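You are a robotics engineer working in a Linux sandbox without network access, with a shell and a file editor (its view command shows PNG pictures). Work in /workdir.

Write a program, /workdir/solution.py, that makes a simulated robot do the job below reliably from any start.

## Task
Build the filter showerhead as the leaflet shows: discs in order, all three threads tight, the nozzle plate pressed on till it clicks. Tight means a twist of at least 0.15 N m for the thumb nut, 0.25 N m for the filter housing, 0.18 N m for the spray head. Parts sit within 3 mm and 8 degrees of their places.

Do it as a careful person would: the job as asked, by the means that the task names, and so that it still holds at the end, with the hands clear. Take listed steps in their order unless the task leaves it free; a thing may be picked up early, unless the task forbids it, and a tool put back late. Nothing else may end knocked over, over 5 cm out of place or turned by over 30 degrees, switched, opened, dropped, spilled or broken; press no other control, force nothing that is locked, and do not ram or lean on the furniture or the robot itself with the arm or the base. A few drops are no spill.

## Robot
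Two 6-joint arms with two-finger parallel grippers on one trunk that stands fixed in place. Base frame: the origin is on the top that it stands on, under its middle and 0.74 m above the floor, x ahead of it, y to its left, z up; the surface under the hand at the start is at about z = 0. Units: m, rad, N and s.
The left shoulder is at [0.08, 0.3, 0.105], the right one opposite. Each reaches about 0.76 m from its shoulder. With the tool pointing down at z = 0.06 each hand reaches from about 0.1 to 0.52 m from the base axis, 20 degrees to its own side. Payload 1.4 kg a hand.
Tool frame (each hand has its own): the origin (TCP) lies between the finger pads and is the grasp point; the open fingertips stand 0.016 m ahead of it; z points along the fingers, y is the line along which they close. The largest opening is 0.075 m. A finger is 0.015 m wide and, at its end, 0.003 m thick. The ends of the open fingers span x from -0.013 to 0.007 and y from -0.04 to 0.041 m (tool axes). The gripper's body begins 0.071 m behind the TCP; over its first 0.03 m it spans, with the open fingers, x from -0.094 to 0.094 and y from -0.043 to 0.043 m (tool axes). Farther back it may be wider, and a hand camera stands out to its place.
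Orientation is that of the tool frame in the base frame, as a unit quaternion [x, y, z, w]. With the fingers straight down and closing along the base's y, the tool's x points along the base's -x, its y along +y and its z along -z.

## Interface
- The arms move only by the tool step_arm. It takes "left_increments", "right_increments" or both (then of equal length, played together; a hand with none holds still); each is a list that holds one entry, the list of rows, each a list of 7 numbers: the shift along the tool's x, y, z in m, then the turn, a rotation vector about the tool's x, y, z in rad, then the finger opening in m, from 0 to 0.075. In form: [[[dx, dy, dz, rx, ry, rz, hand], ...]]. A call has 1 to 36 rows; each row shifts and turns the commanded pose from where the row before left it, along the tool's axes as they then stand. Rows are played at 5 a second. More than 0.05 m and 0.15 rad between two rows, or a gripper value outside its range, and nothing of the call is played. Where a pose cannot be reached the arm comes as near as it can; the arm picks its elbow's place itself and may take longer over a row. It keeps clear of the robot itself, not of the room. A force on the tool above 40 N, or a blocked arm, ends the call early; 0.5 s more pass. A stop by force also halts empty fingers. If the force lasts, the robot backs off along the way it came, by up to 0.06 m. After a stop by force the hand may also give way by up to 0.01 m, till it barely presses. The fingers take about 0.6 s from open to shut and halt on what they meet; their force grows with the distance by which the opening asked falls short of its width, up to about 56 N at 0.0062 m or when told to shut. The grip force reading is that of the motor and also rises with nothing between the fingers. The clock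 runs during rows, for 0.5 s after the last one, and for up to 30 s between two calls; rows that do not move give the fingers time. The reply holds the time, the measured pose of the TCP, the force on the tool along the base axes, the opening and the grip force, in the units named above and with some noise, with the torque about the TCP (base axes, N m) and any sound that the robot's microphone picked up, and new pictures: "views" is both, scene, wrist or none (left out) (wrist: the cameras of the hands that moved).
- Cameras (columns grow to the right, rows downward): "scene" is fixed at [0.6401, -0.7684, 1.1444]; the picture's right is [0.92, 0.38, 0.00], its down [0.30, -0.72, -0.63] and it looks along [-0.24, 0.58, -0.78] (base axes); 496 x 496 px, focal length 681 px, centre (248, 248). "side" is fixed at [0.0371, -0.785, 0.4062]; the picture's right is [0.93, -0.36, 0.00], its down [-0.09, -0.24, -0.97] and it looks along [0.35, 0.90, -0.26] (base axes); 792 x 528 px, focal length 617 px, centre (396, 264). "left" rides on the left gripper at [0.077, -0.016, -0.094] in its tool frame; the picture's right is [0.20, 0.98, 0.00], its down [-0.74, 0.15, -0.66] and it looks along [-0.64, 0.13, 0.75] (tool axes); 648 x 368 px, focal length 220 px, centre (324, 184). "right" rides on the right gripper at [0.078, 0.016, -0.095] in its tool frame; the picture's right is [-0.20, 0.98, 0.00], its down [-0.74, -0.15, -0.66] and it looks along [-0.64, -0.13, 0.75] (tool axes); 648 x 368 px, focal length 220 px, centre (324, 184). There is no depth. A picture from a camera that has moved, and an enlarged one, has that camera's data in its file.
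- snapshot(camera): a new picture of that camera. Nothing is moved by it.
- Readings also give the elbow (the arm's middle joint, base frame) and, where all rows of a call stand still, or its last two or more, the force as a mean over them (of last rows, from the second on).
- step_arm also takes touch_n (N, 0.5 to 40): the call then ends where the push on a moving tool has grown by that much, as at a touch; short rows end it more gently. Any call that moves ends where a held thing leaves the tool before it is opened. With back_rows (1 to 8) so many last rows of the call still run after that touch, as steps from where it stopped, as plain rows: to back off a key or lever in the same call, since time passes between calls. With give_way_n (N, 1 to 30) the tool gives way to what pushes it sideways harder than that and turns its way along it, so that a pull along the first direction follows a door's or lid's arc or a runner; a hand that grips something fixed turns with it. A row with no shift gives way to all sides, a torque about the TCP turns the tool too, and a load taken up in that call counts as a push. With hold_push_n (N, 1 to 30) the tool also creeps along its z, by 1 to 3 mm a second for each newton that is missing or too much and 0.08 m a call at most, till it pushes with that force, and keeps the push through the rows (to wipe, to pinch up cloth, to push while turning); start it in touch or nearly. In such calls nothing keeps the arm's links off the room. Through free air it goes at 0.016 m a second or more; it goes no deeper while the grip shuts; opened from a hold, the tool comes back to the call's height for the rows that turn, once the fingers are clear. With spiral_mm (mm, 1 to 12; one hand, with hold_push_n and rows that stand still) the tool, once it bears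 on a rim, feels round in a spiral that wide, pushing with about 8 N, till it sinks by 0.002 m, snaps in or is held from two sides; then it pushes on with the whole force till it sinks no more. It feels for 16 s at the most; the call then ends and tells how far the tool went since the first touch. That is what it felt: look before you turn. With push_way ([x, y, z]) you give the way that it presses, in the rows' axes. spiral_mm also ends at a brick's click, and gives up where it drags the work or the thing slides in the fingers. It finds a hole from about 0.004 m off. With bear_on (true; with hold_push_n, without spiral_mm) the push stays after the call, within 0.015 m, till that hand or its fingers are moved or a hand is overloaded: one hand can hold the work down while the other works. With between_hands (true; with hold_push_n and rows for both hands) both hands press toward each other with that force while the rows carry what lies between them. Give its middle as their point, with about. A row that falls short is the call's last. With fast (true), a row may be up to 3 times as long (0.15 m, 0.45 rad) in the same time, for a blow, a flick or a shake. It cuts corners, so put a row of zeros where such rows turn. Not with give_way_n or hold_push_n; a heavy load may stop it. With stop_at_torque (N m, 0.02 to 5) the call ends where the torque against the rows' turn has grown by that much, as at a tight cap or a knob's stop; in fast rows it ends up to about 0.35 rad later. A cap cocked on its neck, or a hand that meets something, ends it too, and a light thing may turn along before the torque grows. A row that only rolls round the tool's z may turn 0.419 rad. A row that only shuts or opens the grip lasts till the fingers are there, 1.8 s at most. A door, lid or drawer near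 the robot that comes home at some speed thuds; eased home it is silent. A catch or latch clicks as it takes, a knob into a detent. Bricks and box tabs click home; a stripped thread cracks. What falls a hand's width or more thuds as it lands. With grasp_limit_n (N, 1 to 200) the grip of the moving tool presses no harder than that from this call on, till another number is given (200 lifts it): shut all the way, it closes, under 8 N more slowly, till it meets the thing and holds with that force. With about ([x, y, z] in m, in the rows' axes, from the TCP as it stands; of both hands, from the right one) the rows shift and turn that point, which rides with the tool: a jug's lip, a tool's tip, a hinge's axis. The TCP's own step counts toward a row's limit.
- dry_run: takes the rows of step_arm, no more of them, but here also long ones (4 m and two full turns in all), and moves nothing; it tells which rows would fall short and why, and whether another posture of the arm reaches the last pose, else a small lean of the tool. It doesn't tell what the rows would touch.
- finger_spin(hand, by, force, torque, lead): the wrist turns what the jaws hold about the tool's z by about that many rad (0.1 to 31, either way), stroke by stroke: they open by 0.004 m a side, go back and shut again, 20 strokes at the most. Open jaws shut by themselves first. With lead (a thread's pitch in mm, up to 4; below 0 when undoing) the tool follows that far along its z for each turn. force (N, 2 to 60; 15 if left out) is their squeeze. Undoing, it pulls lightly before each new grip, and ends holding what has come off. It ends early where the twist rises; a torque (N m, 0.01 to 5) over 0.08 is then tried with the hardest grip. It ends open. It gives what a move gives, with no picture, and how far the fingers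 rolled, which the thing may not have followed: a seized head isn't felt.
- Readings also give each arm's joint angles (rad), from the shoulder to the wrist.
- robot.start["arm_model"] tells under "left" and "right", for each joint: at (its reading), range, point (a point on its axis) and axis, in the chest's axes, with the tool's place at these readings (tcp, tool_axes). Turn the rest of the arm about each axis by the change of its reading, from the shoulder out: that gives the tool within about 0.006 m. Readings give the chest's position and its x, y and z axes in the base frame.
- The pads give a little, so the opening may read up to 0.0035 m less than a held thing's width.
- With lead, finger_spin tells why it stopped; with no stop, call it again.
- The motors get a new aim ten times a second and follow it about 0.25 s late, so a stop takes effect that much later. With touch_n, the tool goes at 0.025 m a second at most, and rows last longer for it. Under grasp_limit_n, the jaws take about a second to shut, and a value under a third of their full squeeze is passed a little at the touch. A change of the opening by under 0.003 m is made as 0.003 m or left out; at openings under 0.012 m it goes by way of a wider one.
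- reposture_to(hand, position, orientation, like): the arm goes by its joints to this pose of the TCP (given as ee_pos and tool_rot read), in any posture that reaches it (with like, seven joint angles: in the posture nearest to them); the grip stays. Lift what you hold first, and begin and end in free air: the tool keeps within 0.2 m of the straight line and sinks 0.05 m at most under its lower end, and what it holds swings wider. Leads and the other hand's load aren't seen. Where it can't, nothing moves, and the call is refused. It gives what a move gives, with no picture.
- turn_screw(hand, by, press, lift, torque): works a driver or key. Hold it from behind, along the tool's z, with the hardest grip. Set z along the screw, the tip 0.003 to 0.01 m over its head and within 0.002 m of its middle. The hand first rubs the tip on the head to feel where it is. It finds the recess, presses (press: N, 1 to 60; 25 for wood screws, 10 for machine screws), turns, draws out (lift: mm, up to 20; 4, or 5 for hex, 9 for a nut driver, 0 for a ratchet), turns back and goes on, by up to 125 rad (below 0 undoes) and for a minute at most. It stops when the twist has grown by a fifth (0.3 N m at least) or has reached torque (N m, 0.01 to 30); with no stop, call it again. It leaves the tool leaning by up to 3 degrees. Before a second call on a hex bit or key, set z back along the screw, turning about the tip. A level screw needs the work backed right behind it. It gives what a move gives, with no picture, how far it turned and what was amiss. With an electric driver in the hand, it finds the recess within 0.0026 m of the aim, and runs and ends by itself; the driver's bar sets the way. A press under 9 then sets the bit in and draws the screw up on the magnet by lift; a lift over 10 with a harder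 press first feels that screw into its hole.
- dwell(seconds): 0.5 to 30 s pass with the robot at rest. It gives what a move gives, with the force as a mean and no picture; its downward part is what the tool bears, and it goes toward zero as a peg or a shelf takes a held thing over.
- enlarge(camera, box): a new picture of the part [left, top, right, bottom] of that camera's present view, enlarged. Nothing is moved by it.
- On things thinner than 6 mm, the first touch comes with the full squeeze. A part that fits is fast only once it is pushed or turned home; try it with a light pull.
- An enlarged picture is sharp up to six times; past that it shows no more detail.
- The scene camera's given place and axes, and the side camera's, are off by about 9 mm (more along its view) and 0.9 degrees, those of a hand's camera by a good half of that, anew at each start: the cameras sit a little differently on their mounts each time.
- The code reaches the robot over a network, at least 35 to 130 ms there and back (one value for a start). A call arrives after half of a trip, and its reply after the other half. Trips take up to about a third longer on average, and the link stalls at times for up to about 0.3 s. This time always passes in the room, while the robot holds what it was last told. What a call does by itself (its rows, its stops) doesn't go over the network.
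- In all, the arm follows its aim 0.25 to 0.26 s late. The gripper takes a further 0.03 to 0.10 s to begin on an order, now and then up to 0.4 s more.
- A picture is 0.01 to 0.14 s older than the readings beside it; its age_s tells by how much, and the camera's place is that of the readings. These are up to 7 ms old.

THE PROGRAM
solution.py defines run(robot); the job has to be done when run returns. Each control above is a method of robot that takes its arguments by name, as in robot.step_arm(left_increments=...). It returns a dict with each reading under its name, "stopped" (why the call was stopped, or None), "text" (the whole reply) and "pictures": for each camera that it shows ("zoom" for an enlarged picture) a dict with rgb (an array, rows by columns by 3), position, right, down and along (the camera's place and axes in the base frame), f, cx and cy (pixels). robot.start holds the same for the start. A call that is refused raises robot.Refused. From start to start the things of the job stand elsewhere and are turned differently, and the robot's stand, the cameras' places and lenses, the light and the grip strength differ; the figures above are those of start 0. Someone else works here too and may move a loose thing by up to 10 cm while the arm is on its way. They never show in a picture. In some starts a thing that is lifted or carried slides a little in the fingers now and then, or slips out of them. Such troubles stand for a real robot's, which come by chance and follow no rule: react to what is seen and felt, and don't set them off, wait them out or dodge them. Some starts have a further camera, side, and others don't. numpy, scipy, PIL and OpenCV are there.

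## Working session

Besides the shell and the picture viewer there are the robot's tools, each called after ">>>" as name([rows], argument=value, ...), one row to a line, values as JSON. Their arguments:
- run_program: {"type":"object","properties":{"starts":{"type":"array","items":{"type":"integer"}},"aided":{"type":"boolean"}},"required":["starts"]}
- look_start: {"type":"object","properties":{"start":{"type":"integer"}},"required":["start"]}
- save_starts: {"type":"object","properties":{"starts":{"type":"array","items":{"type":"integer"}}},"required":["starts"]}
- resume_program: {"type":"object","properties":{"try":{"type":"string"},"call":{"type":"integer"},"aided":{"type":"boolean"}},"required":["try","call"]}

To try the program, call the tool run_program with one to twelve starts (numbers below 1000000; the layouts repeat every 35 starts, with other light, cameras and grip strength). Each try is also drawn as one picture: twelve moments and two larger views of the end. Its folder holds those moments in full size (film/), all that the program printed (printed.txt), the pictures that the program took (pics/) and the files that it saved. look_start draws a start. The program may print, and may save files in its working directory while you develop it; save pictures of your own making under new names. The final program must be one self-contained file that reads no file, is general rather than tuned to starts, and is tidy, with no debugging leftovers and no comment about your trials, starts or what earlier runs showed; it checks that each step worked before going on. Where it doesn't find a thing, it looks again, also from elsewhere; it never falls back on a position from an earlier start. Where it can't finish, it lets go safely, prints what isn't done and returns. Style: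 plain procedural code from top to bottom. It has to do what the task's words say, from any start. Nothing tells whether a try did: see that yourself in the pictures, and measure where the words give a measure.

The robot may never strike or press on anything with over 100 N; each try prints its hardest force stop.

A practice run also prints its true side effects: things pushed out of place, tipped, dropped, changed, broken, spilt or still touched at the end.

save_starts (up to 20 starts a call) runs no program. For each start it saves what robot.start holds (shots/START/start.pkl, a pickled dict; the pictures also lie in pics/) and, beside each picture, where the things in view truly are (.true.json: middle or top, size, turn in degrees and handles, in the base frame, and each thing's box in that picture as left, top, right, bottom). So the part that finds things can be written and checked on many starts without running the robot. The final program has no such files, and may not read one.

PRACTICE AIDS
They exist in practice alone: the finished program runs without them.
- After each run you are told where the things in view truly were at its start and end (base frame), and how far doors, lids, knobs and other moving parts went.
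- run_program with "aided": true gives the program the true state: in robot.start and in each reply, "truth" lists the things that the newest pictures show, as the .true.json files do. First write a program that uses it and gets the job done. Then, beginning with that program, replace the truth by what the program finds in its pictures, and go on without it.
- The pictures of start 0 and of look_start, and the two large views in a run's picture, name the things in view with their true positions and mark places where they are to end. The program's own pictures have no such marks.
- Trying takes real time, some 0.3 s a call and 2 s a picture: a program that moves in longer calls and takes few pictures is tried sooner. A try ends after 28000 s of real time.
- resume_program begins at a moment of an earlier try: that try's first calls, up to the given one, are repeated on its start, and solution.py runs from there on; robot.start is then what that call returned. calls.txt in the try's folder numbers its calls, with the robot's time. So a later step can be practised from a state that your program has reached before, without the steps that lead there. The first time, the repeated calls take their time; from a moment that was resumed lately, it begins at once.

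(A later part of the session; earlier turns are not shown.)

```bash
cd /workdir && cat src/j_take.py
```

```text
# ---------------------------------------------------------------- taking a part

def fitting(entry, lands, seat, tips, beyond, grip, tilts):
    return {"entry": entry / 1000, "lands": lands / 1000, "seat": seat / 1000, "tips": tips / 1000, "beyond": beyond / 1000,
            "grip": grip, "tilts": np.radians(tilts)}


# The parts in the leaflet's order. Heights (mm) of a part's foot where it meets the tower, where it is let go and where it ends up;
# how far the fingertips stand over its foot and beyond its middle; the grip in N; the tilts of the hand that suit it.
PARTS = {
    "seal": fitting(74, 79, 60, 1.3, 0, 12, (48, 45, 42)),
    "first mesh": fitting(168, 74, 74, 1.2, 0.5, 15, (42,)),
    "copper disc": fitting(168, 82, 82, 1.5, 1, 15, (38, 42)),
    "calcium disc": fitting(168, 95, 95, 1.5, 1, 15, (34, 38, 30, 42)),
    "carbon disc": fitting(168, 108, 108, 1.5, 1, 15, (34, 38, 30, 42)),
    "clay disc": fitting(168, 121, 121, 1.5, 1, 15, (34, 38, 30, 42)),
    "zeolite disc": fitting(168, 134, 134, 1.5, 1, 15, (34, 38, 30, 42)),
    "second mesh": fitting(168, 147, 147, 1.2, 0.5, 15, (34, 38, 30, 42)),
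    "thumb nut": fitting(168, 164, 155, 3.5, 1.5, 30, (38, 42, 34, 30)),
    "housing": fitting(155, 70.7, 65.2, 70, 10, 200, (60, 66, 72, 78, 84, 90)),
    "flow limiter": fitting(196, 187, 185, 11.5, 1, 10, (42, 46, 38, 34, 30)),
    "washer": fitting(205, 208, 196.2, 1, 0, 3, (42, 46, 50, 38, 34, 30)),
    "spray head": fitting(201, 188, 183, 39, 4, 200, (50, 55, 45, 60, 40)),
    "nozzle plate": fitting(245, 238.2, 236.7, 1.5, 1, 15, (42, 38, 34)),
}
# For each thread: the twist (N m) that is asked for, that at which running it down ends, the opening between strokes and the grip (N).
THREADS = {"thumb nut": (0.15, 0.22, 0.039, 200), "housing": (0.25, 0.28, WIDE, 30), "spray head": (0.18, 0.22, WIDE, 30)}
# For each rubber ring: its colour, the opening of the fingers that push it home, and their force (N).
RINGS = {"seal": ("ruby", 0.0515, 9), "washer": ("soot", 0.0152, 3)}
# How far the axis of a long part is from upright when it lies on its side.
LYING = {"housing": np.pi / 2, "flow limiter": np.pi / 2, "spray head": 1.27}
PITCH = 0.0016
CORNER = np.array([0.007, 0, 0.016])
HEADINGS = np.radians(np.arange(-180, 180, 6))


def size_of(name):
    """The radius and height of a part."""
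    return KINDS[name][1][:, :2].max(0)


def span_of(name):
    """The width of what the fingers close on, and how far its middle lies beside the part's: the seal is taken by its wall."""
    inner, outer = KINDS[name][1][0, 0], size_of(name)[0]
    return (outer - inner, (outer + inner) / 2) if name == "seal" else (2 * outer, 0)


def gap_for(name):
    return min(WIDE, span_of(name)[0] + (0.01 if name == "seal" else 0.016))


def tower_at(height):
    return np.array([*things["stand"]["p"][:2], height])


def hold_pose(name, p, axis, heading, tilt):
    """The tool pose that holds a part whose foot is at p; a tilt of over half a turn comes at it from its foot.

    The seal overhangs its rails, so there the fingers reach under it; they grip higher where the camera would meet the table."""
    tips = -0.001 if name == "seal" and 0.012 < p[2] < 0.025 and axis[2] > 0.93 else PARTS[name]["tips"]
    if tilt > np.pi:
        p, axis, tilt, tips = p + size_of(name)[1] * axis, -axis, tilt - np.pi, 0.006
    if axis[2] > 0.99:
        tips = max(tips, min(0.022 + 0.078 * np.sin(tilt) - 0.121 * np.cos(tilt) - p[2], 0.6 * size_of(name)[1]))
    axes, way = frame(axis) @ tool_axes(heading, tilt), 1 if tilt > -0.5 else -1
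    beyond = way * (PARTS[name]["beyond"] + 0.008 * (way * tilt - np.clip(way * tilt, 0.5, 1.05)))
    return p + apply(frame(axis) @ turn(2, heading), [beyond, span_of(name)[1], tips - 0.012 * min(np.sin(tilt), 0)]) - axes @ CORNER, axes


def ways_up(hand, p):
    """Points on a long and on a short way up from the table; far out, they slant toward the arm."""
    out = (p - foot(hand))[..., None, :] * [1, 1, 0]
    slant = np.clip((norm(out)[..., None] - 0.52) / 0.1, 0, 1) * unit(out)
    way = np.c_[[0, 0.02, 0.045, 0.075]] * UP - np.c_[[0, 0, 0.012, 0.03]] * slant
    return p[..., None, None, :] + np.stack([way, 0.55 * way], -3)


def way_costs(hand, name, p, axes):
    return awkwardness(hand, ways_up(hand, p), axes[..., None, None, :, :], obstacles(name), gap_for(name)) + [0, 0.5]


def way_up(hand, name, p, axes):
    return ways_up(hand, p)[way_costs(hand, name, p, axes).argmin()]


def clear_height(name):
    """The height of a part's foot at which it is well above the tower."""
    return max(PARTS[name]["entry"], 0.168) + 0.02


def around_tower(name):
    """The obstacles for a hand that works on the tower."""
    posts = obstacles(name)
    return posts[(norm(posts[:, :2] - tower_at(0)[:2]) > 0.01) | (posts[:, 4] > 0)]


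def heading_costs(hand, name, p, axes, gap):
    """How awkward each heading is for going down the tower; the tool poses are those for height 0."""
    heights = np.linspace(PARTS[name]["seat"], clear_height(name), 4)
    cost = awkwardness(hand, p[:, None] + heights[:, None] * UP, axes[:, None], around_tower(name), gap)
    return cost + 0.2 * abs((HEADINGS - bearing(hand, tower_at(0)) + np.pi) % (2 * np.pi) - np.pi)


def best_at_tower(hand, name, tilt):
    """How awkward it is to put a part on the tower with this hand and tilt, and the best heading for it."""
    cost = heading_costs(hand, name, *hold_pose(name, tower_at(0), UP, HEADINGS, tilt), gap_for(name))
    return cost.min(), HEADINGS[cost.argmin()]


def best_on_table(hand, thing, tilt):
    """How awkward it is to take a thing where it lies with this hand and tilt, and the best heading for it.

    The washer is squeezed across the flats of its square post, so that the fingertips do not catch the corners."""
    name = thing["name"]
    p, axes = hold_pose(name, thing["p"], thing["axis"], HEADINGS, tilt)
    level = abs(axes[:, 2, 1]) < 0.4
    p, axes, headings = p[level], axes[level], HEADINGS[level]
    cost = way_costs(hand, name, p, axes).min(-1) + 4 * abs(axes[:, 2, 1]) + 0.2 * (tilt < 0)
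    cost += 0.4 * out_of_sight(name, middle_of(thing), camera_at(hand, p + 0.02 * UP, axes)[0])
    cost += 0.05 * (1 + unit(axes[:, :2, 0]) @ unit(thing["p"] - foot(hand))[:2])
    cost += sum(0.3 * np.maximum(np.cos(headings - heading), 0) ** 4 for part, heading in tried if part == name)
    if name == "washer" and thing["p"][2] > 0.014 and thing["axis"][2] > 0.93:
        cost += 1.5 * np.sin(2 * (headings - things["board"]["yaw"])) ** 2
    return cost.min(), headings[cost.argmin()]


def choose_grasp(thing, uses):
    """The cost, hand, tilt and heading of the best way to take a thing, among uses given as cost, hand and tilt."""
    best = np.inf, None, None, None
    for use, hand, tilt in sorted(uses):
        if use < best[0]:
            cost, heading = best_on_table(hand, thing, tilt)
            best = (use + cost, hand, tilt, heading) if use + cost < best[0] else best
    return best


def uses_at_tower(name):
    """The cost, hand and tilt of each way to hold a part at the tower; one that has toppled is taken more from its side."""
    tilts = np.r_[PARTS[name]["tilts"], np.radians([66, 74, 82, 90] if things[name]["axis"][2] < 0.7 and name != "housing" else [])]
    return [(best_at_tower(hand, name, tilt)[0] + 0.03 * rank, hand, tilt) for hand in SIDE for rank, tilt in enumerate(tilts)]


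def resting(name, place, lean, yaw):
    """A part with its middle over a place, leaning toward a yaw."""
    thing, axis = thing_at(name, np.zeros(6)), turn(2, yaw) @ turn(1, lean) @ UP
    height = ground(place) - (thing["shape"][:, :2] @ [-np.sin(lean), np.cos(lean)]).min()
    thing.update(p=np.r_[place[:2] - axis[:2] * size_of(name)[1] / 2, height], axis=axis)
    return dict(thing, play=(0.005, 0.002, thing["play"][2] or 0.15 * (lean > 0)))


def free_places(name, lean):
    """A part as it would lie at various free places of the table."""
    places = np.stack(np.meshgrid(np.arange(0.2, 0.56, 0.02), np.arange(-0.36, 0.37, 0.02)), -1).reshape(-1, 2)
    room, laid = beside(places, obstacles(name)).min(1) - max(size_of(name) * [1, 0.5]), []
    around = np.c_[places, np.zeros(len(places))][:, None] + hoop(35, 0)
    room[share(state["views"], "odd", around).mean(-1) > 0.45] = 0
    while room.max() > 0.015 and len(laid) < 200:
        place = places[room.argmax()]
        room[norm(places - place) < (0.09 if lean else 0.07)] = 0
        laid += [resting(name, place, lean, yaw) for yaw in np.radians(np.arange(0, 360, 30) if lean else [0])]
    return laid


def choose_shift(thing, uses):
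    """The cost, hand, tilt and heading of the best way to move a thing to an easier place, and the thing as it will lie there.

    One that stands on its top is tipped just far enough to settle on its side."""
    lean, tilts = 0, np.r_[-20:41:10, 44, 47, 50, 52]
    if thing["name"] in LYING and thing["axis"][2] < 0.7:
        lean, tilts = (1.78, [224, 227, 230]) if thing["axis"][2] < -0.7 else (LYING[thing["name"]], np.r_[60:131:10, -110:-39:10])
    picks = sorted((*best_on_table(hand, thing, tilt), hand, tilt) for hand in SIDE for tilt in np.radians(tilts))[:4]
    best = np.inf, None, None, None, None
    for laid in free_places(thing["name"], lean):
        cost, hand, tilt, _ = choose_grasp(laid, [(cost, hand, tilt) for cost, _, hand, tilt in picks])
        if cost < best[0]:
            cost += min(choose_grasp(laid, [use for use in uses if use[0] + cost < best[0]])[0], 5)
        if cost < best[0]:
            best = cost, hand, tilt, best_on_table(hand, thing, tilt)[1], laid
    return best


def best_fit(guesses, views, reach, clear=0.55):
    """The guess that fits the views best once it is refined, and how sure that is; a clear fit ends the search."""
    sure = []
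    while len(sure) < len(guesses) and max(sure, default=0) < clear:
        guess = guesses[len(sure)]
        fits = [refine([guess], views, (reach, min(reach, 3), 1.5, 0.7))[0]]
        fits += [refine([dict(guess)], [view], (min(reach, 3), 1.5, 0.7))[0] for view in views if len(views) > 1]
        sure.append(max(np.mean(sorted(fits)[-2:]), max(fits) - 0.2) - 0.02 * bool(sure))
    return guesses[np.argmax(sure)], max(sure)


def seen_closely(hand, thing, reach, least):
    """The thing as a close look from this hand shows it, or None if it is not within reach (mm) of its place."""
    view = close_up(hand, middle_of(thing), max(size_of(thing["name"]) * [1, 0.5]) + reach / 1000)
    guesses = [dict(thing, play=(reach / 2000, 0.003, thing["play"][2]))]
    guesses += [dict(guesses[0], p=thing["p"] + farther * unit(thing["p"] - view["p"]), axis=UP if thing["axis"][2] > 0.97 else thing["axis"])
                for farther in (-reach / 2000, 0, reach / 2000)]
    seen, sure = best_fit(guesses, [view], reach)
    trace("look", view, [seen], f"{thing['name']} {sure:.2f} {np.round((seen['p'] - thing['p']) * 1000, 1)} {np.round(seen['axis'], 2)}", [thing])  # dev
    return seen if sure > least else None


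def holding(hand, name):
    span = span_of(name)[0]
    return (span / 5 if name in RINGS else span - 0.007) < width(hand) < span + 0.003


def grip(hand, name, force):
    """Closes the fingers on a part and tells whether they hold it."""
    fingers(hand, 0, force)
    send(hand, still(hand, 3))
    return holding(hand, name)


def keep_in_hand(hand, thing):
    """Notes how a thing sits in a hand."""
    p, axes = pose(hand)
    held.clear()
    held.update(thing, hand=hand, p=(thing["p"] - p) @ axes, axis=thing["axis"] @ axes)
    radius, height = size_of(thing["name"])
    load[hand] = [(*(held["p"] + along * held["axis"]), radius) for along in np.linspace(min(radius, height / 2), max(height - radius, height / 2), 3)]


def in_hand(hand):
    p, axes = pose(hand)
    thing = dict(held, p=p + axes @ held["p"], axis=axes @ held["axis"])
    return dict(thing, dent=axes[:, 1] * max(0.96 - width(hand) / span_of("washer")[0], 0)) if held["name"] == "washer" else thing


def let_go(hand):
    load[hand] = ()
    fingers(hand, gap_for(held["name"]), step=0.0031)


def lift(hand, way, axes):
    """Takes the hand up from the table along a way."""
    corners = [pose(hand)] + [(point, axes) for point in way[1:2] if point[2] > pose(hand)[0][2]] + [(way[-1], axes)]
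    follow(hand, np.vstack([joints_for(hand, *line(a, b, 0.012)) for a, b in zip(corners, corners[1:])]))


def take(name, hand, tilt, heading, least):
    """Picks a part up if its outline fits at least so well at its place and the hand has room; looks for it if it is not there."""
    fingers(hand, gap_for(name))
    p, axes = hold_pose(name, things[name]["p"], things[name]["axis"], heading, tilt)
    way = way_up(hand, name, p, axes) - p
    travel(hand, joints_for(hand, p + way[-1], axes))
    for reach in (12, 5):
        thing = seen_closely(hand, things[name], reach, least)
        if not thing:
            lift(hand, p + way, axes)
            return find_again(name, middle_of(things[name]))
        note(thing)
        if np.isinf(way_costs(hand, name, *hold_pose(name, thing["p"], thing["axis"], heading, tilt)).min()):
            return lift(hand, p + way, axes)
        p, axes = hold_pose(name, thing["p"], thing["axis"], heading, tilt)
        if reach > 5:
            near = p + (size_of(name)[1] * abs(thing["axis"][2]) / 4 + 0.018) * UP
            glide(hand, near + 0.002 * UP, axes, 0.01)
            settle(hand, near, axes, 0.001, 4)
    sink(hand, p, axes, 0.009)
    say("  at", np.round((pose(hand)[0] - p) * 1000, 1))  # dev
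    gripped = grip(hand, name, PARTS[name]["grip"])
    say("  grip", status(hand))  # dev
    at, turned = pose(hand)
    keep_in_hand(hand, dict(thing, p=thing["p"] - ((middle_of(thing) - at) @ turned[:, 1] + span_of(name)[1]) * turned[:, 1]))
    if not gripped:
        let_go(hand)
    lift(hand, p + way, axes)
    if not (gripped and holding(hand, name)):
        let_go(hand)
        find_again(name, middle_of(thing))


def carry_pose(hand, goal, axes=None, axis=UP):
    """The tool pose, with about these axes, at which the held part has its foot at the goal and this axis."""
    axes = pose(hand)[1] if axes is None else axes
    lean = np.cross(axes @ held["axis"], axis)
    axes = rot(unit(lean) * np.arcsin(norm(lean))) @ axes
    return goal - axes @ held["p"], axes


def lay_down(hand, laid, tilt):
    """Puts the held part on the table, to lie as given."""
    axes = hold_pose(laid["name"], laid["p"], laid["axis"], best_on_table(hand, laid, tilt)[1], tilt)[1]
    p, axes = carry_pose(hand, laid["p"], axes, laid["axis"])
    way = way_up(hand, laid["name"], p, axes) - p
    travel(hand, joints_for(hand, p + way[-1], axes))
    glide(hand, p + 0.015 * UP, axes)
    sink(hand, p - 0.002 * UP, axes, 0.009)
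    let_go(hand)
    note(laid)
    lift(hand, p + way, axes)


def put_aside(hand):
    """Lays the held part on the handiest free place of the table."""
    tilt = np.arctan2(-held["axis"][0], -held["axis"][2])
    places = free_places(held["name"], LYING.get(held["name"], 0) * (abs(tilt) > 1.1 or held["name"] == "housing"))
    ways = [(best_on_table(hand, laid, tilt - less)[0] + 5 * less, less, laid) for laid in places for less in (0, 0.15)]
    cost, less, laid = min(ways, key=lambda way: way[0], default=(np.inf, 0, None))
    if np.isinf(cost):
        raise Trouble(f"there is no place to lay the {held['name']} down")
    held["axis"] = turn(1, -less) @ held["axis"]
    lay_down(hand, laid, tilt - less)


def suspects(name, views, middle, reach, earlier, cleared):
    """The few places, other than the cleared ones, where the views are likeliest to show a part that has fallen or been moved."""
    (radius, height), plain, found = size_of(name), [blanked(view, name) for view in views], []
    posts = np.vstack([obstacles(name, *["board", "stand", *RINGS] * int(height < 0.03)), [post(foot(hand) * [0.3, 1, 1], 0.12, 1) for hand in SIDE]])
    for kind in [kind for kind in MARKS if kind.startswith(KINDS[name][0])] + ["chrome"] * (name == "spray head"):
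        marks = MARKS[kind][0][0][0, 2]
        for drop in {marks - min(level, height, marks) for level in (marks, radius + 0.001)}:
            for pose, like in candidates(kind, plain, middle, reach, posts, drop, earlier):
                found.append((like + (refine([thing_at(name, pose)], views, (5, 3, 2, 1))[0] - 0.3 if name == "housing" else 0), *pose[:2]))
    places = []
    for like, *place in sorted(found, reverse=True):
        if like > 0.25 and all(norm(other - place) > 0.025 for other in places + cleared):
            places.append(np.array(place))
            if len(places) < 4: say("  sighted", round(like, 2), np.round(places[-1] * 1000))  # dev
    return places[:3]


def lying_at(name, place, views):
    """A part as close views show it lying near a place, upright or toppled, and how sure that is."""
    leans = {"housing": [90], "flow limiter": [0, 90], "spray head": [0, 73, 180, 150, 110]}.get(name, [0, 15, 32, 55, 88])
    ways = [resting(name, place, lean, yaw) for lean in np.radians(leans) for yaw in steps(0, 2 * np.pi, 0.27 / (np.sin(lean) + 0.01))]
    reach = min(0.008 + size_of(name).max() / 2, 0.028)
    plain = [filtered(view, RINGS[name][0]) for view in views] if name in RINGS else views
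    ways = [slid(way, plain, reach) for way in ways]
    ways = ways[:1] + sorted(ways[1:], key=lambda way: -way["sure"])[:6]
    thing, sure = best_fit([slid(way, plain, reach / 3) for way in ways], views, 100 * reach, 0.7)
    lowest = thing["p"][2] + (thing["shape"][:, :2] @ [-norm(thing["axis"][:2]), thing["axis"][2]]).min()
    return dict(thing, p=thing["p"] - min(lowest, 0) * UP), sure


def plausible(thing, views):
    """Whether a part that seems to lie there is no other known part, and shows its colour if it has one."""
    name, middle = thing["name"], middle_of(thing)
    body = middle + hoop(500 * (thing["shape"][0, 0] + size_of(name)[0]), 0, 24) @ frame(thing["axis"]).T
    colour = {"washer": "black", "housing": None, "spray head": None}.get(name, MARKS[KINDS[name][0]][0][1])
    return all(norm(middle_of(things[other]) - middle) > 0.012 for other in PARTS if other not in (name, *RINGS)) and (
        not colour or share(views, colour, body[None]).mean() > 0.15)


def looks_at(name, place, distance, radius):
    """Pictures from two sides, as far as the arms get there, of a place where a part may be."""
    views = []
    for hand in sorted(SIDE, key=lambda hand: norm(place - foot(hand))):
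        for swing in (-0.7, 0.7):
            if len(views) < 2 and look_at(hand, place, 0.2, distance, swing, -0.25, [post(place, 0.04, 0.065)], name):
                views.append(close_up(hand, place, radius))
        travel(hand, REST)
    return views


def find_again(name, place):
    """Looks for a part near a place, then all over the table, makes sure of it from close by and notes how it lies."""
    cleared = []
    for swing, earlier in ((None, state["views"]), (0, state["views"]), (-0.15, state["views"]), (0.1, [])):
        if swing is None:
            views = looks_at(name, place * [1, 1, 0], 0.3, 1)
            places = suspects(name, views, place, 0.22, earlier, []) if views else []
            places += [place[:2]] * all(norm(other - place[:2]) > 0.015 for other in places + [tower_at(0)[:2]])
        else:
            places = suspects(name, sweep("left", swing) + sweep("right", swing), TABLE, 0.62, earlier, cleared)
            cleared += places
        for there in places:
            close = looks_at(name, middle_of(resting(name, there, LYING.get(name, 0), 0)), 0.16, max(size_of(name) * [1, 0.5]) + 0.025)
            thing, sure = lying_at(name, there, close) if close else (None, 0)
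            for k, view in enumerate(close): trace("again", view, [thing], f"{name} {sure:.2f}", n=k)  # dev
            if close: say("  found", round(sure, 2), np.round(middle_of(thing) * 1000), thing["axis"].round(2))  # dev
            if sure > (0.27 if name == "housing" else 0.4) and plausible(thing, close):
                return note(thing)
    raise Missing(f"the {name} is nowhere to be seen")


def fetch(name):
    """Takes a part in a way that suits the tower, by way of an easier place if need be; gives the hand and its tilt."""
    bearable = 0.6
    for count in range(7):
        uses = uses_at_tower(name)
        cost, hand, tilt, heading = choose_grasp(things[name], uses)
        shift, laid = choose_shift(things[name], uses) if cost > bearable else (np.inf,), None
        say(name, hand, round(cost, 2), "shift", shift[:2])  # dev
        if shift[0] + 0.2 < cost:
            cost, hand, tilt, heading, laid = shift
        if np.isinf(cost):
            raise Trouble(f"neither hand can take the {name}")
        travel(OTHER[hand], REST)
        say("  take", np.degrees([tilt, heading]).round(), np.round(things[name]["p"] * 1000), np.round(things[name]["axis"], 2))  # dev
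        take(name, hand, tilt, heading, (0.38 if name == "housing" else 0.44) - min(0.06 * count, 0.14))
        if not len(load[hand]):
            tried.append((name, heading))
        elif laid is None:
            return hand, tilt
        else:
            lay_down(hand, laid, tilt)
            travel(hand, REST)
            bearable = 3
    raise Trouble(f"the {name} could not be picked up")
```

View /workdir/runs/080_start32/film.png

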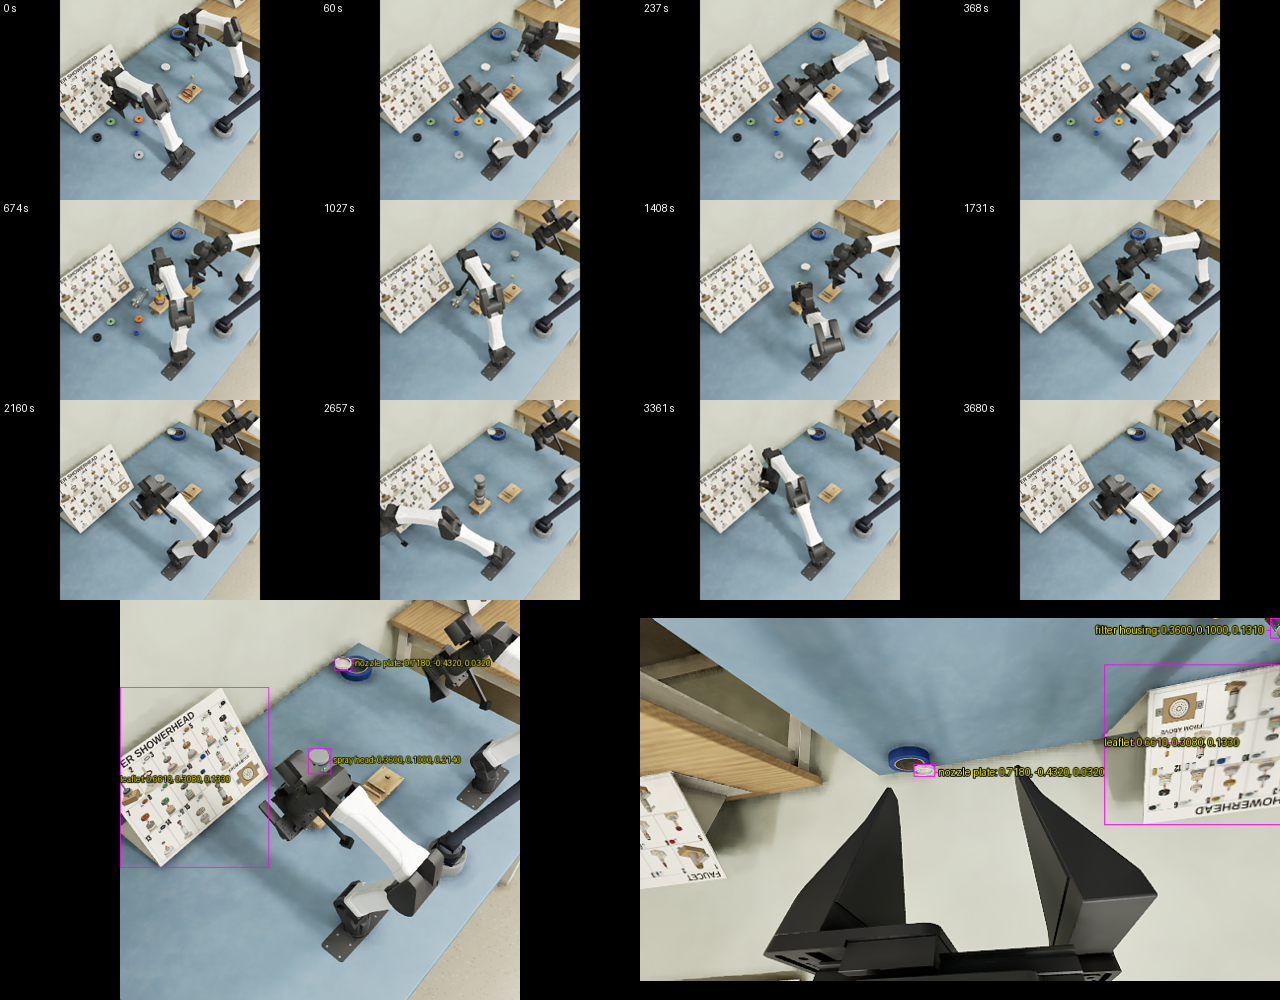

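```bash
cd /workdir && sed -n '1266,1272p' runs/080_start32/calls.txt | cut -c1-300; cat src/b_move.py src/c_plan.py
```

```text
1266 2024.6 s step_arm
1267 2025.8 s step_arm
1268 2027.8 s step_arm
1269 2031.9 s step_arm
1270 2032.7 s reposture_to
1271 2033.5 s reposture_to
1272 2034.2 s step_arm


# ---------------------------------------------------------------- moving

def command(name, **arguments):
    reply = getattr(state["robot"], name)(**arguments)
    if "left_ee_pos" in reply:
        state["reply"] = reply
    return reply


def rows_to(hand, p, axes, least=1):
    """Rows that take the commanded pose to this one, rounded as the robot rounds them."""
    p0, axes0 = aim[hand]
    count = max(least, int(norm(p - p0) / 0.048) + 1, int(norm(rotvec(axes0.T @ axes)) / 0.145) + 1)
    rows = []
    for left in range(count, 0, -1):
        shift, spin = np.round((p - p0) @ axes0 / left, 4), np.round(rotvec(axes0.T @ axes) / left, 4)
        p0, axes0 = p0 + axes0 @ shift, axes0 @ rot(spin)
        rows.append([*shift.tolist(), *spin.tolist(), opening[hand]])
    aim[hand] = p0, axes0
    return rows


def still(hand, count):
    return [[0.0] * 6 + [opening[hand]]] * count


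def rebase(hand):
    """Makes the commanded pose the measured one, so that it is known again."""
    aim[hand] = forward(hand, joints(hand))
    try:
        command("reposture_to", hand=hand, position=reading(hand, "ee_pos").tolist(),
                orientation=reading(hand, "tool_rot").tolist(), like=reading(hand, "joint angles").tolist())
    except state["robot"].Refused:
        pass


def send(hand, rows, **options):
    """Plays rows and tells whether they ran to their end."""
    for first in range(0, len(rows), 36):
        reply = command("step_arm", **{f"{hand}_increments": [rows[first:first + 36]]}, **options)
        if reply["stopped"] or "out of reach" in reply["text"] or "commanded pose" in reply["text"]:
            for each in SIDE:
                rebase(each)
            if len(load[hand]) and "left the tool" in reply["text"]:
                held["gone"] = True
                raise Trouble(f"the {held['name']} slipped out of the fingers")
            return False
    return True


def follow(hand, path, rest=0, push=0.0, **options):
    """Goes through these joint readings, one row each, leading every joint by its lag and bearing down with a push in N."""
    path = np.vstack([joints(hand), path])
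    lead, rows = inverse(hand, *aim[hand]) - path[0], []
    for before, q, force in zip(path, path[1:], np.broadcast_to(push, len(path) - 1)):
        lead = np.clip(lead + 4 * (q - before), -LAG, LAG)
        rows += rows_to(hand, *forward(hand, q + lead - force * jacobian(hand, q)[:, 2] / STIFF))
    return send(hand, rows + still(hand, rest), **options)


def settle(hand, p, axes, tolerance=0.0005, tries=10):
    """Nudges the joints through their friction till the tool is at this pose; the last bit is left to the wrist."""
    goal, weights = joints_for(hand, p, axes), np.array([1, 1, 0.4])
    if norm(p - pose(hand)[0]) > 0.004 or np.abs(goal - joints(hand)).max() > 0.04:
        glide(hand, p, axes, 0.004)
    for count in range(tries):
        q, (at, turned) = joints(hand), pose(hand)
        off, askew, allowed = (p - at) * weights, norm(rotvec(turned.T @ axes)), tolerance * (1 + count / tries)
        if norm(off) < allowed and askew < 0.02:
            return True
        wrist = jacobian(hand, q)[3:5, :3] * weights
        trim = np.linalg.lstsq(wrist.T, off, rcond=None)[0]
        miss = np.r_[0, 0, 0, trim, 0] if norm(off - trim @ wrist) < 0.8 * allowed and askew + norm(trim) < 0.02 else goal - q
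        way = np.sign(miss) * (abs(miss) > 0.0007)
        lead = way * (np.maximum(way * (inverse(hand, *aim[hand]) - q), 0.7 * LAG) + abs(miss))
        if not send(hand, rows_to(hand, *forward(hand, q + np.clip(lead, -0.04, 0.04)), 3) + still(hand, 1)):
            break
    return False


def line(start, end, step):
    """Tool poses at even steps along a straight line."""
    spin = rotvec(start[1].T @ end[1])
    count = int(max(norm(end[0] - start[0]) / step, norm(spin) / (5 * step))) + 1
    part = np.arange(1, count + 1)[:, None] / count
    return start[0] + part * (end[0] - start[0]), start[1] @ rot(part * spin)


def glide(hand, p, axes, step=0.012, **options):
    """Moves the tool along a straight line."""
    return follow(hand, joints_for(hand, *line(pose(hand), (p, axes), step)), **options)


def sink(hand, p, axes, depth=0.012):
    """Lowers the tool to a pose or onto what holds it up; over the last depth, each short move makes up for the one before."""
    left = np.clip(pose(hand)[0][2] - p[2] - 0.002, 0, depth)
    out = unit((p - foot(hand)) * [1, 1, 0])
    across = np.cross(UP, out)
    free, gaps = glide(hand, p + left * UP, axes, 0.003), []
    while free:
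        off = p - pose(hand)[0]
        gaps.append(-off[2])
        if gaps[-1] < 0.0006 or (len(gaps) > 8 and gaps[-9] - gaps[-1] < 0.0015):
            break
        step = np.clip(min(left, gaps[-1]), 0.0008, 0.0015)
        left = min(left, gaps[-1]) - step
        shift = 0.6 * (off @ out) * out + (abs(off @ across) > 0.0005) * (off @ across) * across - step * UP
        free = send(hand, rows_to(hand, aim[hand][0] + shift, aim[hand][1]))
    state["gaps"] = np.round(np.array(gaps) * 1000, 1)  # dev


def fingers(hand, to, force=200, step=1.0):
    """Opens or shuts the fingers, by steps of at least the given size if there is one."""
    gaps = np.linspace(width(hand), to, int(abs(to - width(hand)) / step) + 1)[1:-1]
    opening[hand] = round(float(to), 4)
    send(hand, [[0.0] * 6 + [round(gap, 4)] for gap in gaps.tolist()] + still(hand, 2), grasp_limit_n=force)


# ---------------------------------------------------------------- keeping clear of things

def hand_balls(hand, gap):
    """Balls (x, y, z, radius) that cover the fingers, the gripper and its camera, in tool axes."""
    balls = []
    for s in (1, -1):
        for z, xs, out, radius in ((0.011, (0.002, -0.008), 0.0, 0.005), (-0.005, (0.001, -0.018), 0.004, 0.007),
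                                   (-0.025, (-0.002, -0.02, -0.035), 0.008, 0.01),
                                   (-0.048, (-0.005, -0.03, -0.055, -0.078, -0.095), 0.011, 0.014)):
            balls += [(x, s * (gap / 2 + out), z, radius) for x in xs]
        balls += [(0.002, s * (gap / 2 + out), z, radius) for out, z, radius in ((0.003, 0.002, 0.006), (0.006, -0.014, 0.008), (0.013, -0.036, 0.01), (0.019, -0.05, 0.011), (0.01, -0.064, 0.011))]
    balls += [(x, y, -0.076, 0.019) for x in (-0.012, -0.047, -0.083) for y in (-0.027, 0, 0.027)]
    balls += [(-0.044, 0, z, 0.036) for z in (-0.1, -0.135, -0.17)]
    balls += [(x, -0.14 * SIDE[hand] * (x + 0.044), -0.105, radius)
              for x, radius in ((0, 0.013), (0.025, 0.013), (0.05, 0.013), (0.085, 0.016))]
    return np.array(balls)


def arm_balls(hand, q, gap, carried=()):
    """Middles and radii of balls that cover an arm (the first ten), its hand and what it carries."""
    points, frames = chain(hand, true_joints(hand, q, errors[hand]))
    knee = points[2] + frames[2] @ [-0.06, 0, 0.03]
    arm = [points[1] + part * (points[2] - points[1]) for part in (0.3, 0.55, 0.8, 1)]
    arm += [knee + part * (points[3] - knee) for part in (0, 0.25, 0.5, 0.75, 1)]
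    arm.append(points[4] + frames[3] @ [-0.06, 0, 0])
    balls = np.vstack([hand_balls(hand, gap), *carried])
    middles = np.concatenate([np.stack(arm, -2), points[6][..., None, :] + balls[:, :3] @ np.swapaxes(frames[5], -1, -2)], -2)
    return foot(hand) + errors[hand][FOOT] + (middles - foot(hand)) @ rot(errors[hand][LEAN]).T, np.r_[[0.045] * 9, 0.04, balls[:, 3]]


def post(p, radius, top, half=(0, 0), yaw=0.0):
    """An obstacle: a rectangle on the table, widened by a radius, up to a height."""
    return p[0], p[1], radius, top, *half, np.cos(yaw), np.sin(yaw)


def beside(points, posts):
    """How far points lie beside each post, seen from above."""
    x, y = points[..., None, 0] - posts[:, 0], points[..., None, 1] - posts[:, 1]
    along, across = abs(x * posts[:, 6] + y * posts[:, 7]) - posts[:, 4], abs(y * posts[:, 6] - x * posts[:, 7]) - posts[:, 5]
    return np.hypot(np.maximum(along, 0), np.maximum(across, 0)) + np.minimum(np.maximum(along, across), 0) - posts[:, 2]


def obstacles(*ignored):
    plates = [post(foot(hand) + errors[hand][FOOT], 0, 0.022, (0.038, 0.102)) for hand in SIDE] + [post((0, 0), 0.055, 0.06)]
    return np.array(plates + [row for name, thing in things.items() if name not in ignored for row in thing["posts"]])


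def rooms(hand, q, posts, gap, carried=(), floor=0.0):
    """The room between each ball of an arm and the floor, the posts and the robot; the fingertips may reach the floor."""
    middles, radii = arm_balls(hand, q, gap, carried)
    across = beside(middles, posts)
    above = middles[..., None, 2] - posts[:, 3]
    room = np.where((across > 0) & (above > 0), np.hypot(across, above), np.maximum(across, above)).min(-1)
    room = np.minimum(room, middles[..., 2] - floor + 0.01 * (radii < 0.009))
    others, sizes = arm_balls(OTHER[hand], joints(OTHER[hand]), opening[OTHER[hand]], load[OTHER[hand]])
    fixed = np.vstack([np.c_[others, sizes + 0.012], MAST, [(*foot(OTHER[hand])[:2], z, 0.07) for z in (0.02, 0.09)]])
    room = np.minimum(room, (cdist(middles.reshape(-1, 3), fixed[:, :3]) - fixed[:, 3]).min(-1).reshape(room.shape))
    own = np.concatenate([middles[..., :3, :], np.broadcast_to(foot(hand) - [[0, 0, 0.08], [0, 0, 0.01]], q.shape[:-1] + (2, 3))], -2)
    room[..., 10:] = np.minimum(room[..., 10:], norm(middles[..., 10:, None, :] - own[..., None, :, :]).min(-1) - 0.06)
    return room - radii, radii < 0.009


def clearance(hand, q, posts, floor=0.0):
    return rooms(hand, q, posts, opening[hand], load[hand], floor)[0].min(-1)


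def awkwardness(hand, p, axes, posts, gap):
    """How near joint ends and obstacles come along runs of tool poses: 0 if far, over 3 if very near, infinite if they are met."""
    q = joints_for(hand, p, np.broadcast_to(axes, p.shape + (3,)))
    ease = np.zeros(p.shape[:-2] + (3,))
    ease[..., 0] = slack(q).min(-1) / 0.25
    able = ease[..., 0] > 0.04
    if able.any():
        room, tips = rooms(hand, q[able], posts, gap)
        ease[able, 1:] = np.c_[room[..., ~tips].min((-1, -2)) / 0.02, room[..., tips].min((-1, -2)) / 0.008 + 0.2]
    return np.where(ease.min(-1) > 0.04, (np.maximum(1 - ease, 0) ** 2).sum(-1) + 3 * (ease.min(-1) < 0.15), np.inf)


def route(a, b, room):
    """Joint postures from a to b with free straight moves between them; None if none is found."""
    ends = np.array([a, b])
    tight = room(ends) - 0.003

    def free(x, y):
        q = np.linspace(x, y, int(np.abs(y - x).max() / 0.04) + 3)
        need = np.minimum(0.025, (tight + 0.06 * np.abs(q[:, None] - ends).max(-1)).min(-1))
        return (room(q) > need).all()

    if free(a, b):
        return [a, b]
    dice, trees = np.random.RandomState(1), [[[a]], [[b]]]
    for count in range(900):
        tree, rest = trees[count % 2], trees[1 - count % 2]
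        middle = a + (b - a) * dice.rand()
        wish = np.clip(middle + 0.4 * dice.rand() * (REST - middle) * [0, 1, 1, 1, 0, 0] + 0.4 * dice.randn(6), LOW + 0.08, HIGH - 0.08)
        branch = min(tree, key=lambda path: np.abs(path[-1] - wish).sum())
        q = branch[-1] + (wish - branch[-1]) * min(1, dice.choice([0.2, 0.6]) / np.abs(wish - branch[-1]).max())
        if not free(branch[-1], q):
            continue
        tree.append(branch + [q])
        meeting = min(rest, key=lambda path: np.abs(path[-1] - q).sum())
        if free(meeting[-1], q):
            path = (tree[-1] + meeting[::-1])[::1 - 2 * (count % 2)]
            short, i = [a], 0
            while i < len(path) - 1:
                i = next(j for j in range(len(path) - 1, i, -1) if j == i + 1 or free(path[i], path[j]))
                short.append(path[i])
            return short
    return None


def travel(hand, q):
    """Takes an arm to a posture on a way that touches nothing."""
    for _ in range(3):
        if np.abs(joints(hand) - q).max() < 0.03 and abs(width(hand) - opening[hand]) * (not len(load[hand])) < 0.003:
            return
        posts = obstacles(*[held["name"]] if len(load[hand]) else [])
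        corners = route(joints(hand), q, lambda x: clearance(hand, x, posts, 0.05))
        if corners is None:
            raise Trouble(f"no free way for the {hand} arm")
        path = []
        for a, b in zip(corners, corners[1:]):
            p, axes = forward(hand, np.linspace(a, b, 11))
            spin = norm(rotvec(np.swapaxes(axes[:-1], 1, 2) @ axes[1:])).max()
            count = int(10 * max(norm(np.diff(p, axis=0)).max() / 0.038, spin / 0.12, np.abs(b - a).max() / 1.5)) + 1
            part = np.r_[0.4, np.arange(1, count), count - 0.4, count] / count if count > 1 else np.array([0.5, 1])
            path += list(a + part[:, None] * (b - a))
        if follow(hand, path, rest=1) and np.abs(joints(hand) - q).max() < 0.05:
            return
        rebase(hand)
    raise Trouble(f"the {hand} arm was stopped on its way")
```

```bash
cd /workdir && for d in runs/05[24]_* runs/07[2789]_* runs/080_*; do grep -B3 -A3 "left the tool" $d/log.txt | awk -v d=$d '/grip n/{g=$2" w"$(NF-2)} /^STOP/{s=$2" row "$6} /TRUE/{print d, g, s, $0}' | cut -c6-150; done
```

```text
052_start1 n1094 w0.0148 1095 row 6   TRUE washer [ 243 -275   17] tilt 40 yaw -136.0 size [0.021, 0.02, 0.005]
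054_start2 n406 w0.0428 408 row 1   TRUE clay disc [233  78   7] tilt 0 yaw -125.0 size [0.046, 0.046, 0.013]
054_start2 n1030 w0.012 1031 row 7   TRUE flow limiter [ 434 -153    7] tilt 90 yaw 43.0 size [0.013, 0.013, 0.02]
054_start7 n1402 w0.0158 1403 row 5   TRUE washer [ 248 -313    3] tilt 0 yaw 153.0 size [0.021, 0.02, 0.005]
054_start7 n1427 w0.0135 1429 row 14   TRUE washer [ 790 -446    3] tilt 91 yaw 0.0 size [0.021, 0.02, 0.005]
072_start48 n366 w0.0451 368 row 7   TRUE carbon disc [448 162   7] tilt 0 yaw -176.0 size [0.046, 0.046, 0.013]
072_start55 n1744 w0.0568 1745 row 5   TRUE housing [305 210  29] tilt 90 yaw 150.0 size [0.058, 0.058, 0.131]
072_start55 n2148 w0.0568 2149 row 7   TRUE spray head [ 241 -357   24] tilt 73 yaw -153.0 size [0.058, 0.058, 0.062]
077_start48 n72 w0.0041 73 row 7   TRUE seal [ 352 -219   19] tilt 16 yaw -89.0 size [0.059, 0.059, 0.005]
078_start14     TRUE seal [359   0  85] tilt 13 yaw -50.0 size [0.059, 0.059, 0.005]
078_start16 n909 w0.017 910 row 6   TRUE washer [213 -85  11] tilt 180 yaw -42.0 size [0.021, 0.02, 0.005]
078_start17 n742 w0.057 743 row 7   TRUE housing [ 555 -201   29] tilt 90 yaw -130.0 size [0.058, 0.058, 0.131]
078_start22 n1000 w0.057 1002 row 10   TRUE spray head [ 158 -340   24] tilt 73 yaw 71.0 size [0.058, 0.058, 0.062]
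078_start29 n678 w0.0568 680 row 15   TRUE housing [ 401 -282   29] tilt 90 yaw -79.0 size [0.058, 0.058, 0.131]
079_start19 n898 w0.017 899 row 6   TRUE washer [ 381 -308    8] tilt 33 yaw -13.0 size [0.021, 0.02, 0.005]
079_start21 n932 w0.0168 933 row 5   TRUE washer [ 311 -274    3] tilt 0 yaw -135.0 size [0.021, 0.02, 0.005]
079_start23 n1184 w0.0167 1185 row 6   TRUE washer [ 343 -286   16] tilt 39 yaw -114.0 size [0.021, 0.02, 0.005]
079_start26 n884 w0.0168 885 row 6   TRUE washer [144 -32  11] tilt 0 yaw -136.0 size [0.021, 0.02, 0.005]
080_start27 n70 w0.0035 71 row 7   TRUE seal [ 338 -115   20] tilt 0 yaw -80.0 size [0.059, 0.059, 0.005]
080_start27 n877 w0.0124 881 row 1   TRUE washer [237  30   3] tilt 0 yaw -21.0 size [0.021, 0.02, 0.005]
080_start32 n267 w0.0442 268 row 6   TRUE copper disc [271 274   7] tilt 0 yaw -58.0 size [0.046, 0.046, 0.013]
080_start32 n296 w0.0439 297 row 5   TRUE copper disc [274 271   7] tilt 0 yaw -57.0 size [0.046, 0.046, 0.013]
080_start32 n1267 w0.0568 1269 row 12   TRUE nozzle plate [ 718 -432   32] tilt 180 yaw -66.0 size [0.058, 0.058, 0.013]
```

```bash
cd /workdir && for s in 27 28 30 31 32 34; do echo "--- $s"; awk '/checkpoint flow limiter/{f=1} f; /checkpoint washer/{f=0}' runs/080_start$s/log.txt | grep -E "take|grip|tower|off|sunk|ring|hooked|TROUBLE|TEXT" | cut -c1-100; done
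```

```text
--- 27
  take [30.  0.] [ 342. -177.   16.] [ 0.01 -0.    1.  ]
  grip n877 F [ 1.2  0.9 -0.4] w 0.0124 g 4.3
TROUBLE the washer slipped out of the fingers
  take [42. 24.] [238.  34.   1.] [-0.01 -0.    1.  ]
  grip n910 F [-0.5 -0.7  1.3] w 0.0123 g 3.0
  tower 918 right 0.39 [ -1.2   1.  212.6] [ 9.9 11.5] [-2.7 -1.6  0. ]
  tower 919 left 0.33 [  0.4   1.4 215. ] [ 2.4 -1.1] [-1.8  0.4 -0. ]
  off [-0.3  1.8  0.6] [-0.9  2. ]
  sunk [ -0.3   0.4 205.3] n925 F [1.3 1.4 1.3] w 0.0123 g 3.1
  ring 934 r 49 0.86 high 0.3 [ 0.3 -0.6] [ 1. -1.]
  ring 954 r 48 0.90 high 0.0 [ 0.8 -0.4] [1. 0.]
--- 28
  take [ 30. 138.] [173. -86.  17.] [ 0.03 -0.01  1.  ]
  grip n985 F [-0.4 -0.7  0.1] w 0.0129 g 3.4
  take [42. 72.] [200. 120.   0.] [0. 0. 1.]
  grip n1016 F [-1.1 -0.1  1.5] w 0.0129 g 3.7
  tower 1022 right 0.38 [ -0.7   0.6 209.6] [10.1 10.4] [-2.1 -0.7 -0.1]
  tower 1023 left 0.38 [  0.7   1.  212. ] [ 1.9 -0.3] [-2.2  2.4 -0.1]
  off [ 0.2  1.3 -2.2] [-0.3  1.8]
  sunk [ -0.   -0.1 206.6] n1030 F [ 0.6  1.  -0.2] w 0.0129 g 3.5
  ring 1037 r 48 0.85 high 0.6 [-0.7  0.2] [-1. -2.]
--- 30
  take [-20. -42.] [116. -11.  15.] [-0.44  0.43  0.79]
  grip n965 F [ 0.5 -0.2  0.9] w 0.0204 g 6.1
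  take [ 42. -36.] [500. 120.   0.] [0. 0. 1.]
  grip n998 F [-0.9  0.   0.8] w 0.0114 g 4.1
  tower 1004 left 0.38 [  1.1  -1.3 214.3] [-6.7  4.7] [-2.   1.7  0.3]
  tower 1005 right 0.45 [  0.2   0.1 213.9] [0.4 1.1] [0.2 0.1 0.1]
  off [-0.3 -0.5  1.1] [0.1 1.1]
  sunk [  0.5   0.1 206.6] n1012 F [-0.3 -0.3  1.6] w 0.0114 g 4.2
  ring 1021 l -37 0.89 high 0.2 [0.9 0.1] [ 1. -1.]
  ring 1038 l -36 0.89 high 0.3 [1.  0.5] [ 0. -2.]
--- 31
  take [40.  0.] [ 299. -234.   17.] [-0.08  0.02  1.  ]
  grip n1099 F [ 0.1 -0.1  0.5] w 0.0129 g 3.0
  take [42. 24.] [540. -60.   0.] [0. 0. 1.]
  grip n1128 F [-1.4 -0.5  0.5] w 0.0132 g 3.2
  tower 1133 right 0.43 [ -0.3  -0.6 210.4] [11.1 10.3] [-2.7 -0.1  0.2]
  tower 1134 left 0.30 [ -0.4   0.7 212.6] [ 2.3 -0.7] [-1.2  1.2  0. ]
  off [ 0.4 -0.1 -1.9] [0.1 2.3]
  sunk [ -0.5  -0.  206. ] n1139 F [0.1 0.3 0.7] w 0.0132 g 2.6
  ring 1147 r 42 0.83 high 5.3 [0.9 0.7] [-13.  -7.]
  ring 1153 r 96 0.85 high 5.8 [0.3 0.7] [-15.  -5.]
  ring 1174 r 96 0.89 high -0.0 [-0.2  1.2] [-0. -0.]
--- 32
  take [42.  0.] [ 286. -128.   16.] [0.04 0.   1.  ]
  grip n1055 F [ 0.8 -0.7  0.2] w 0.0129 g 3.3
  tower 1060 right 0.35 [  3.6  -0.1 213.3] [-7.1 -8. ] [-3.5 -0.2  0.2]
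  tower 1061 left 0.38 [  0.6  -0.3 212.9] [ 0.7 -0.6] [0.4 0.  0. ]
  off [ 2.4 -1.2  0.1] [ 0.2 -0.6]
  tower 1063 right 0.37 [ -0.7  -0.6 208.7] [ 9.6 12.5] [-3.6 -0.5  0.2]
  tower 1064 left 0.40 [  0.1  -0.5 211.7] [ 0.6 -0.9] [0.3 0.2 0.1]
  off [-0.4 -0.3 -2.6] [-1.6  0.8]
  sunk [ -0.3   0.1 205.6] n1071 F [1.3 0.4 0.3] w 0.0129 g 3.9
  ring 1081 r 54 0.86 high 11.0 [-0.6 -0.1] [ 23. -24.]
  hooked -2.3 5.8 206.5 n1096 F [1.3 0.9 0.9] w 0.0155 g 0.1
  ring 1100 r 54 0.86 high 0.3 [-0.2  0.3] [-2.  1.]
--- 34
  take [42.  0.] [ 293. -230.   17.] [-0.05  0.04  1.  ]
  grip n1033 F [0.  0.9 1. ] w 0.0138 g 2.4
  tower 1040 right 0.31 [  1.    1.9 209.7] [2.4 0.4] [-1.  -1.4  0.3]
  tower 1041 left 0.36 [ -0.3  -0.7 210.6] [ 0.6 -0.5] [-0.8  1.7  0. ]
  off [-1.1 -0.1 -2.7] [ 1.1 -0.8]
  sunk [ -0.1   0.1 205.9] n1045 F [1.  1.1 0.8] w 0.0138 g 2.7
  ring 1054 r 47 0.79 high 7.0 [1.1 0.7] [ -8. -18.]
  ring 1062 r -12 0.83 high 8.1 [0.4 0.3] [ -8. -22.]
  ring 1084 r -13 0.87 high 0.4 [ 0.8 -1. ] [1. 0.]
```

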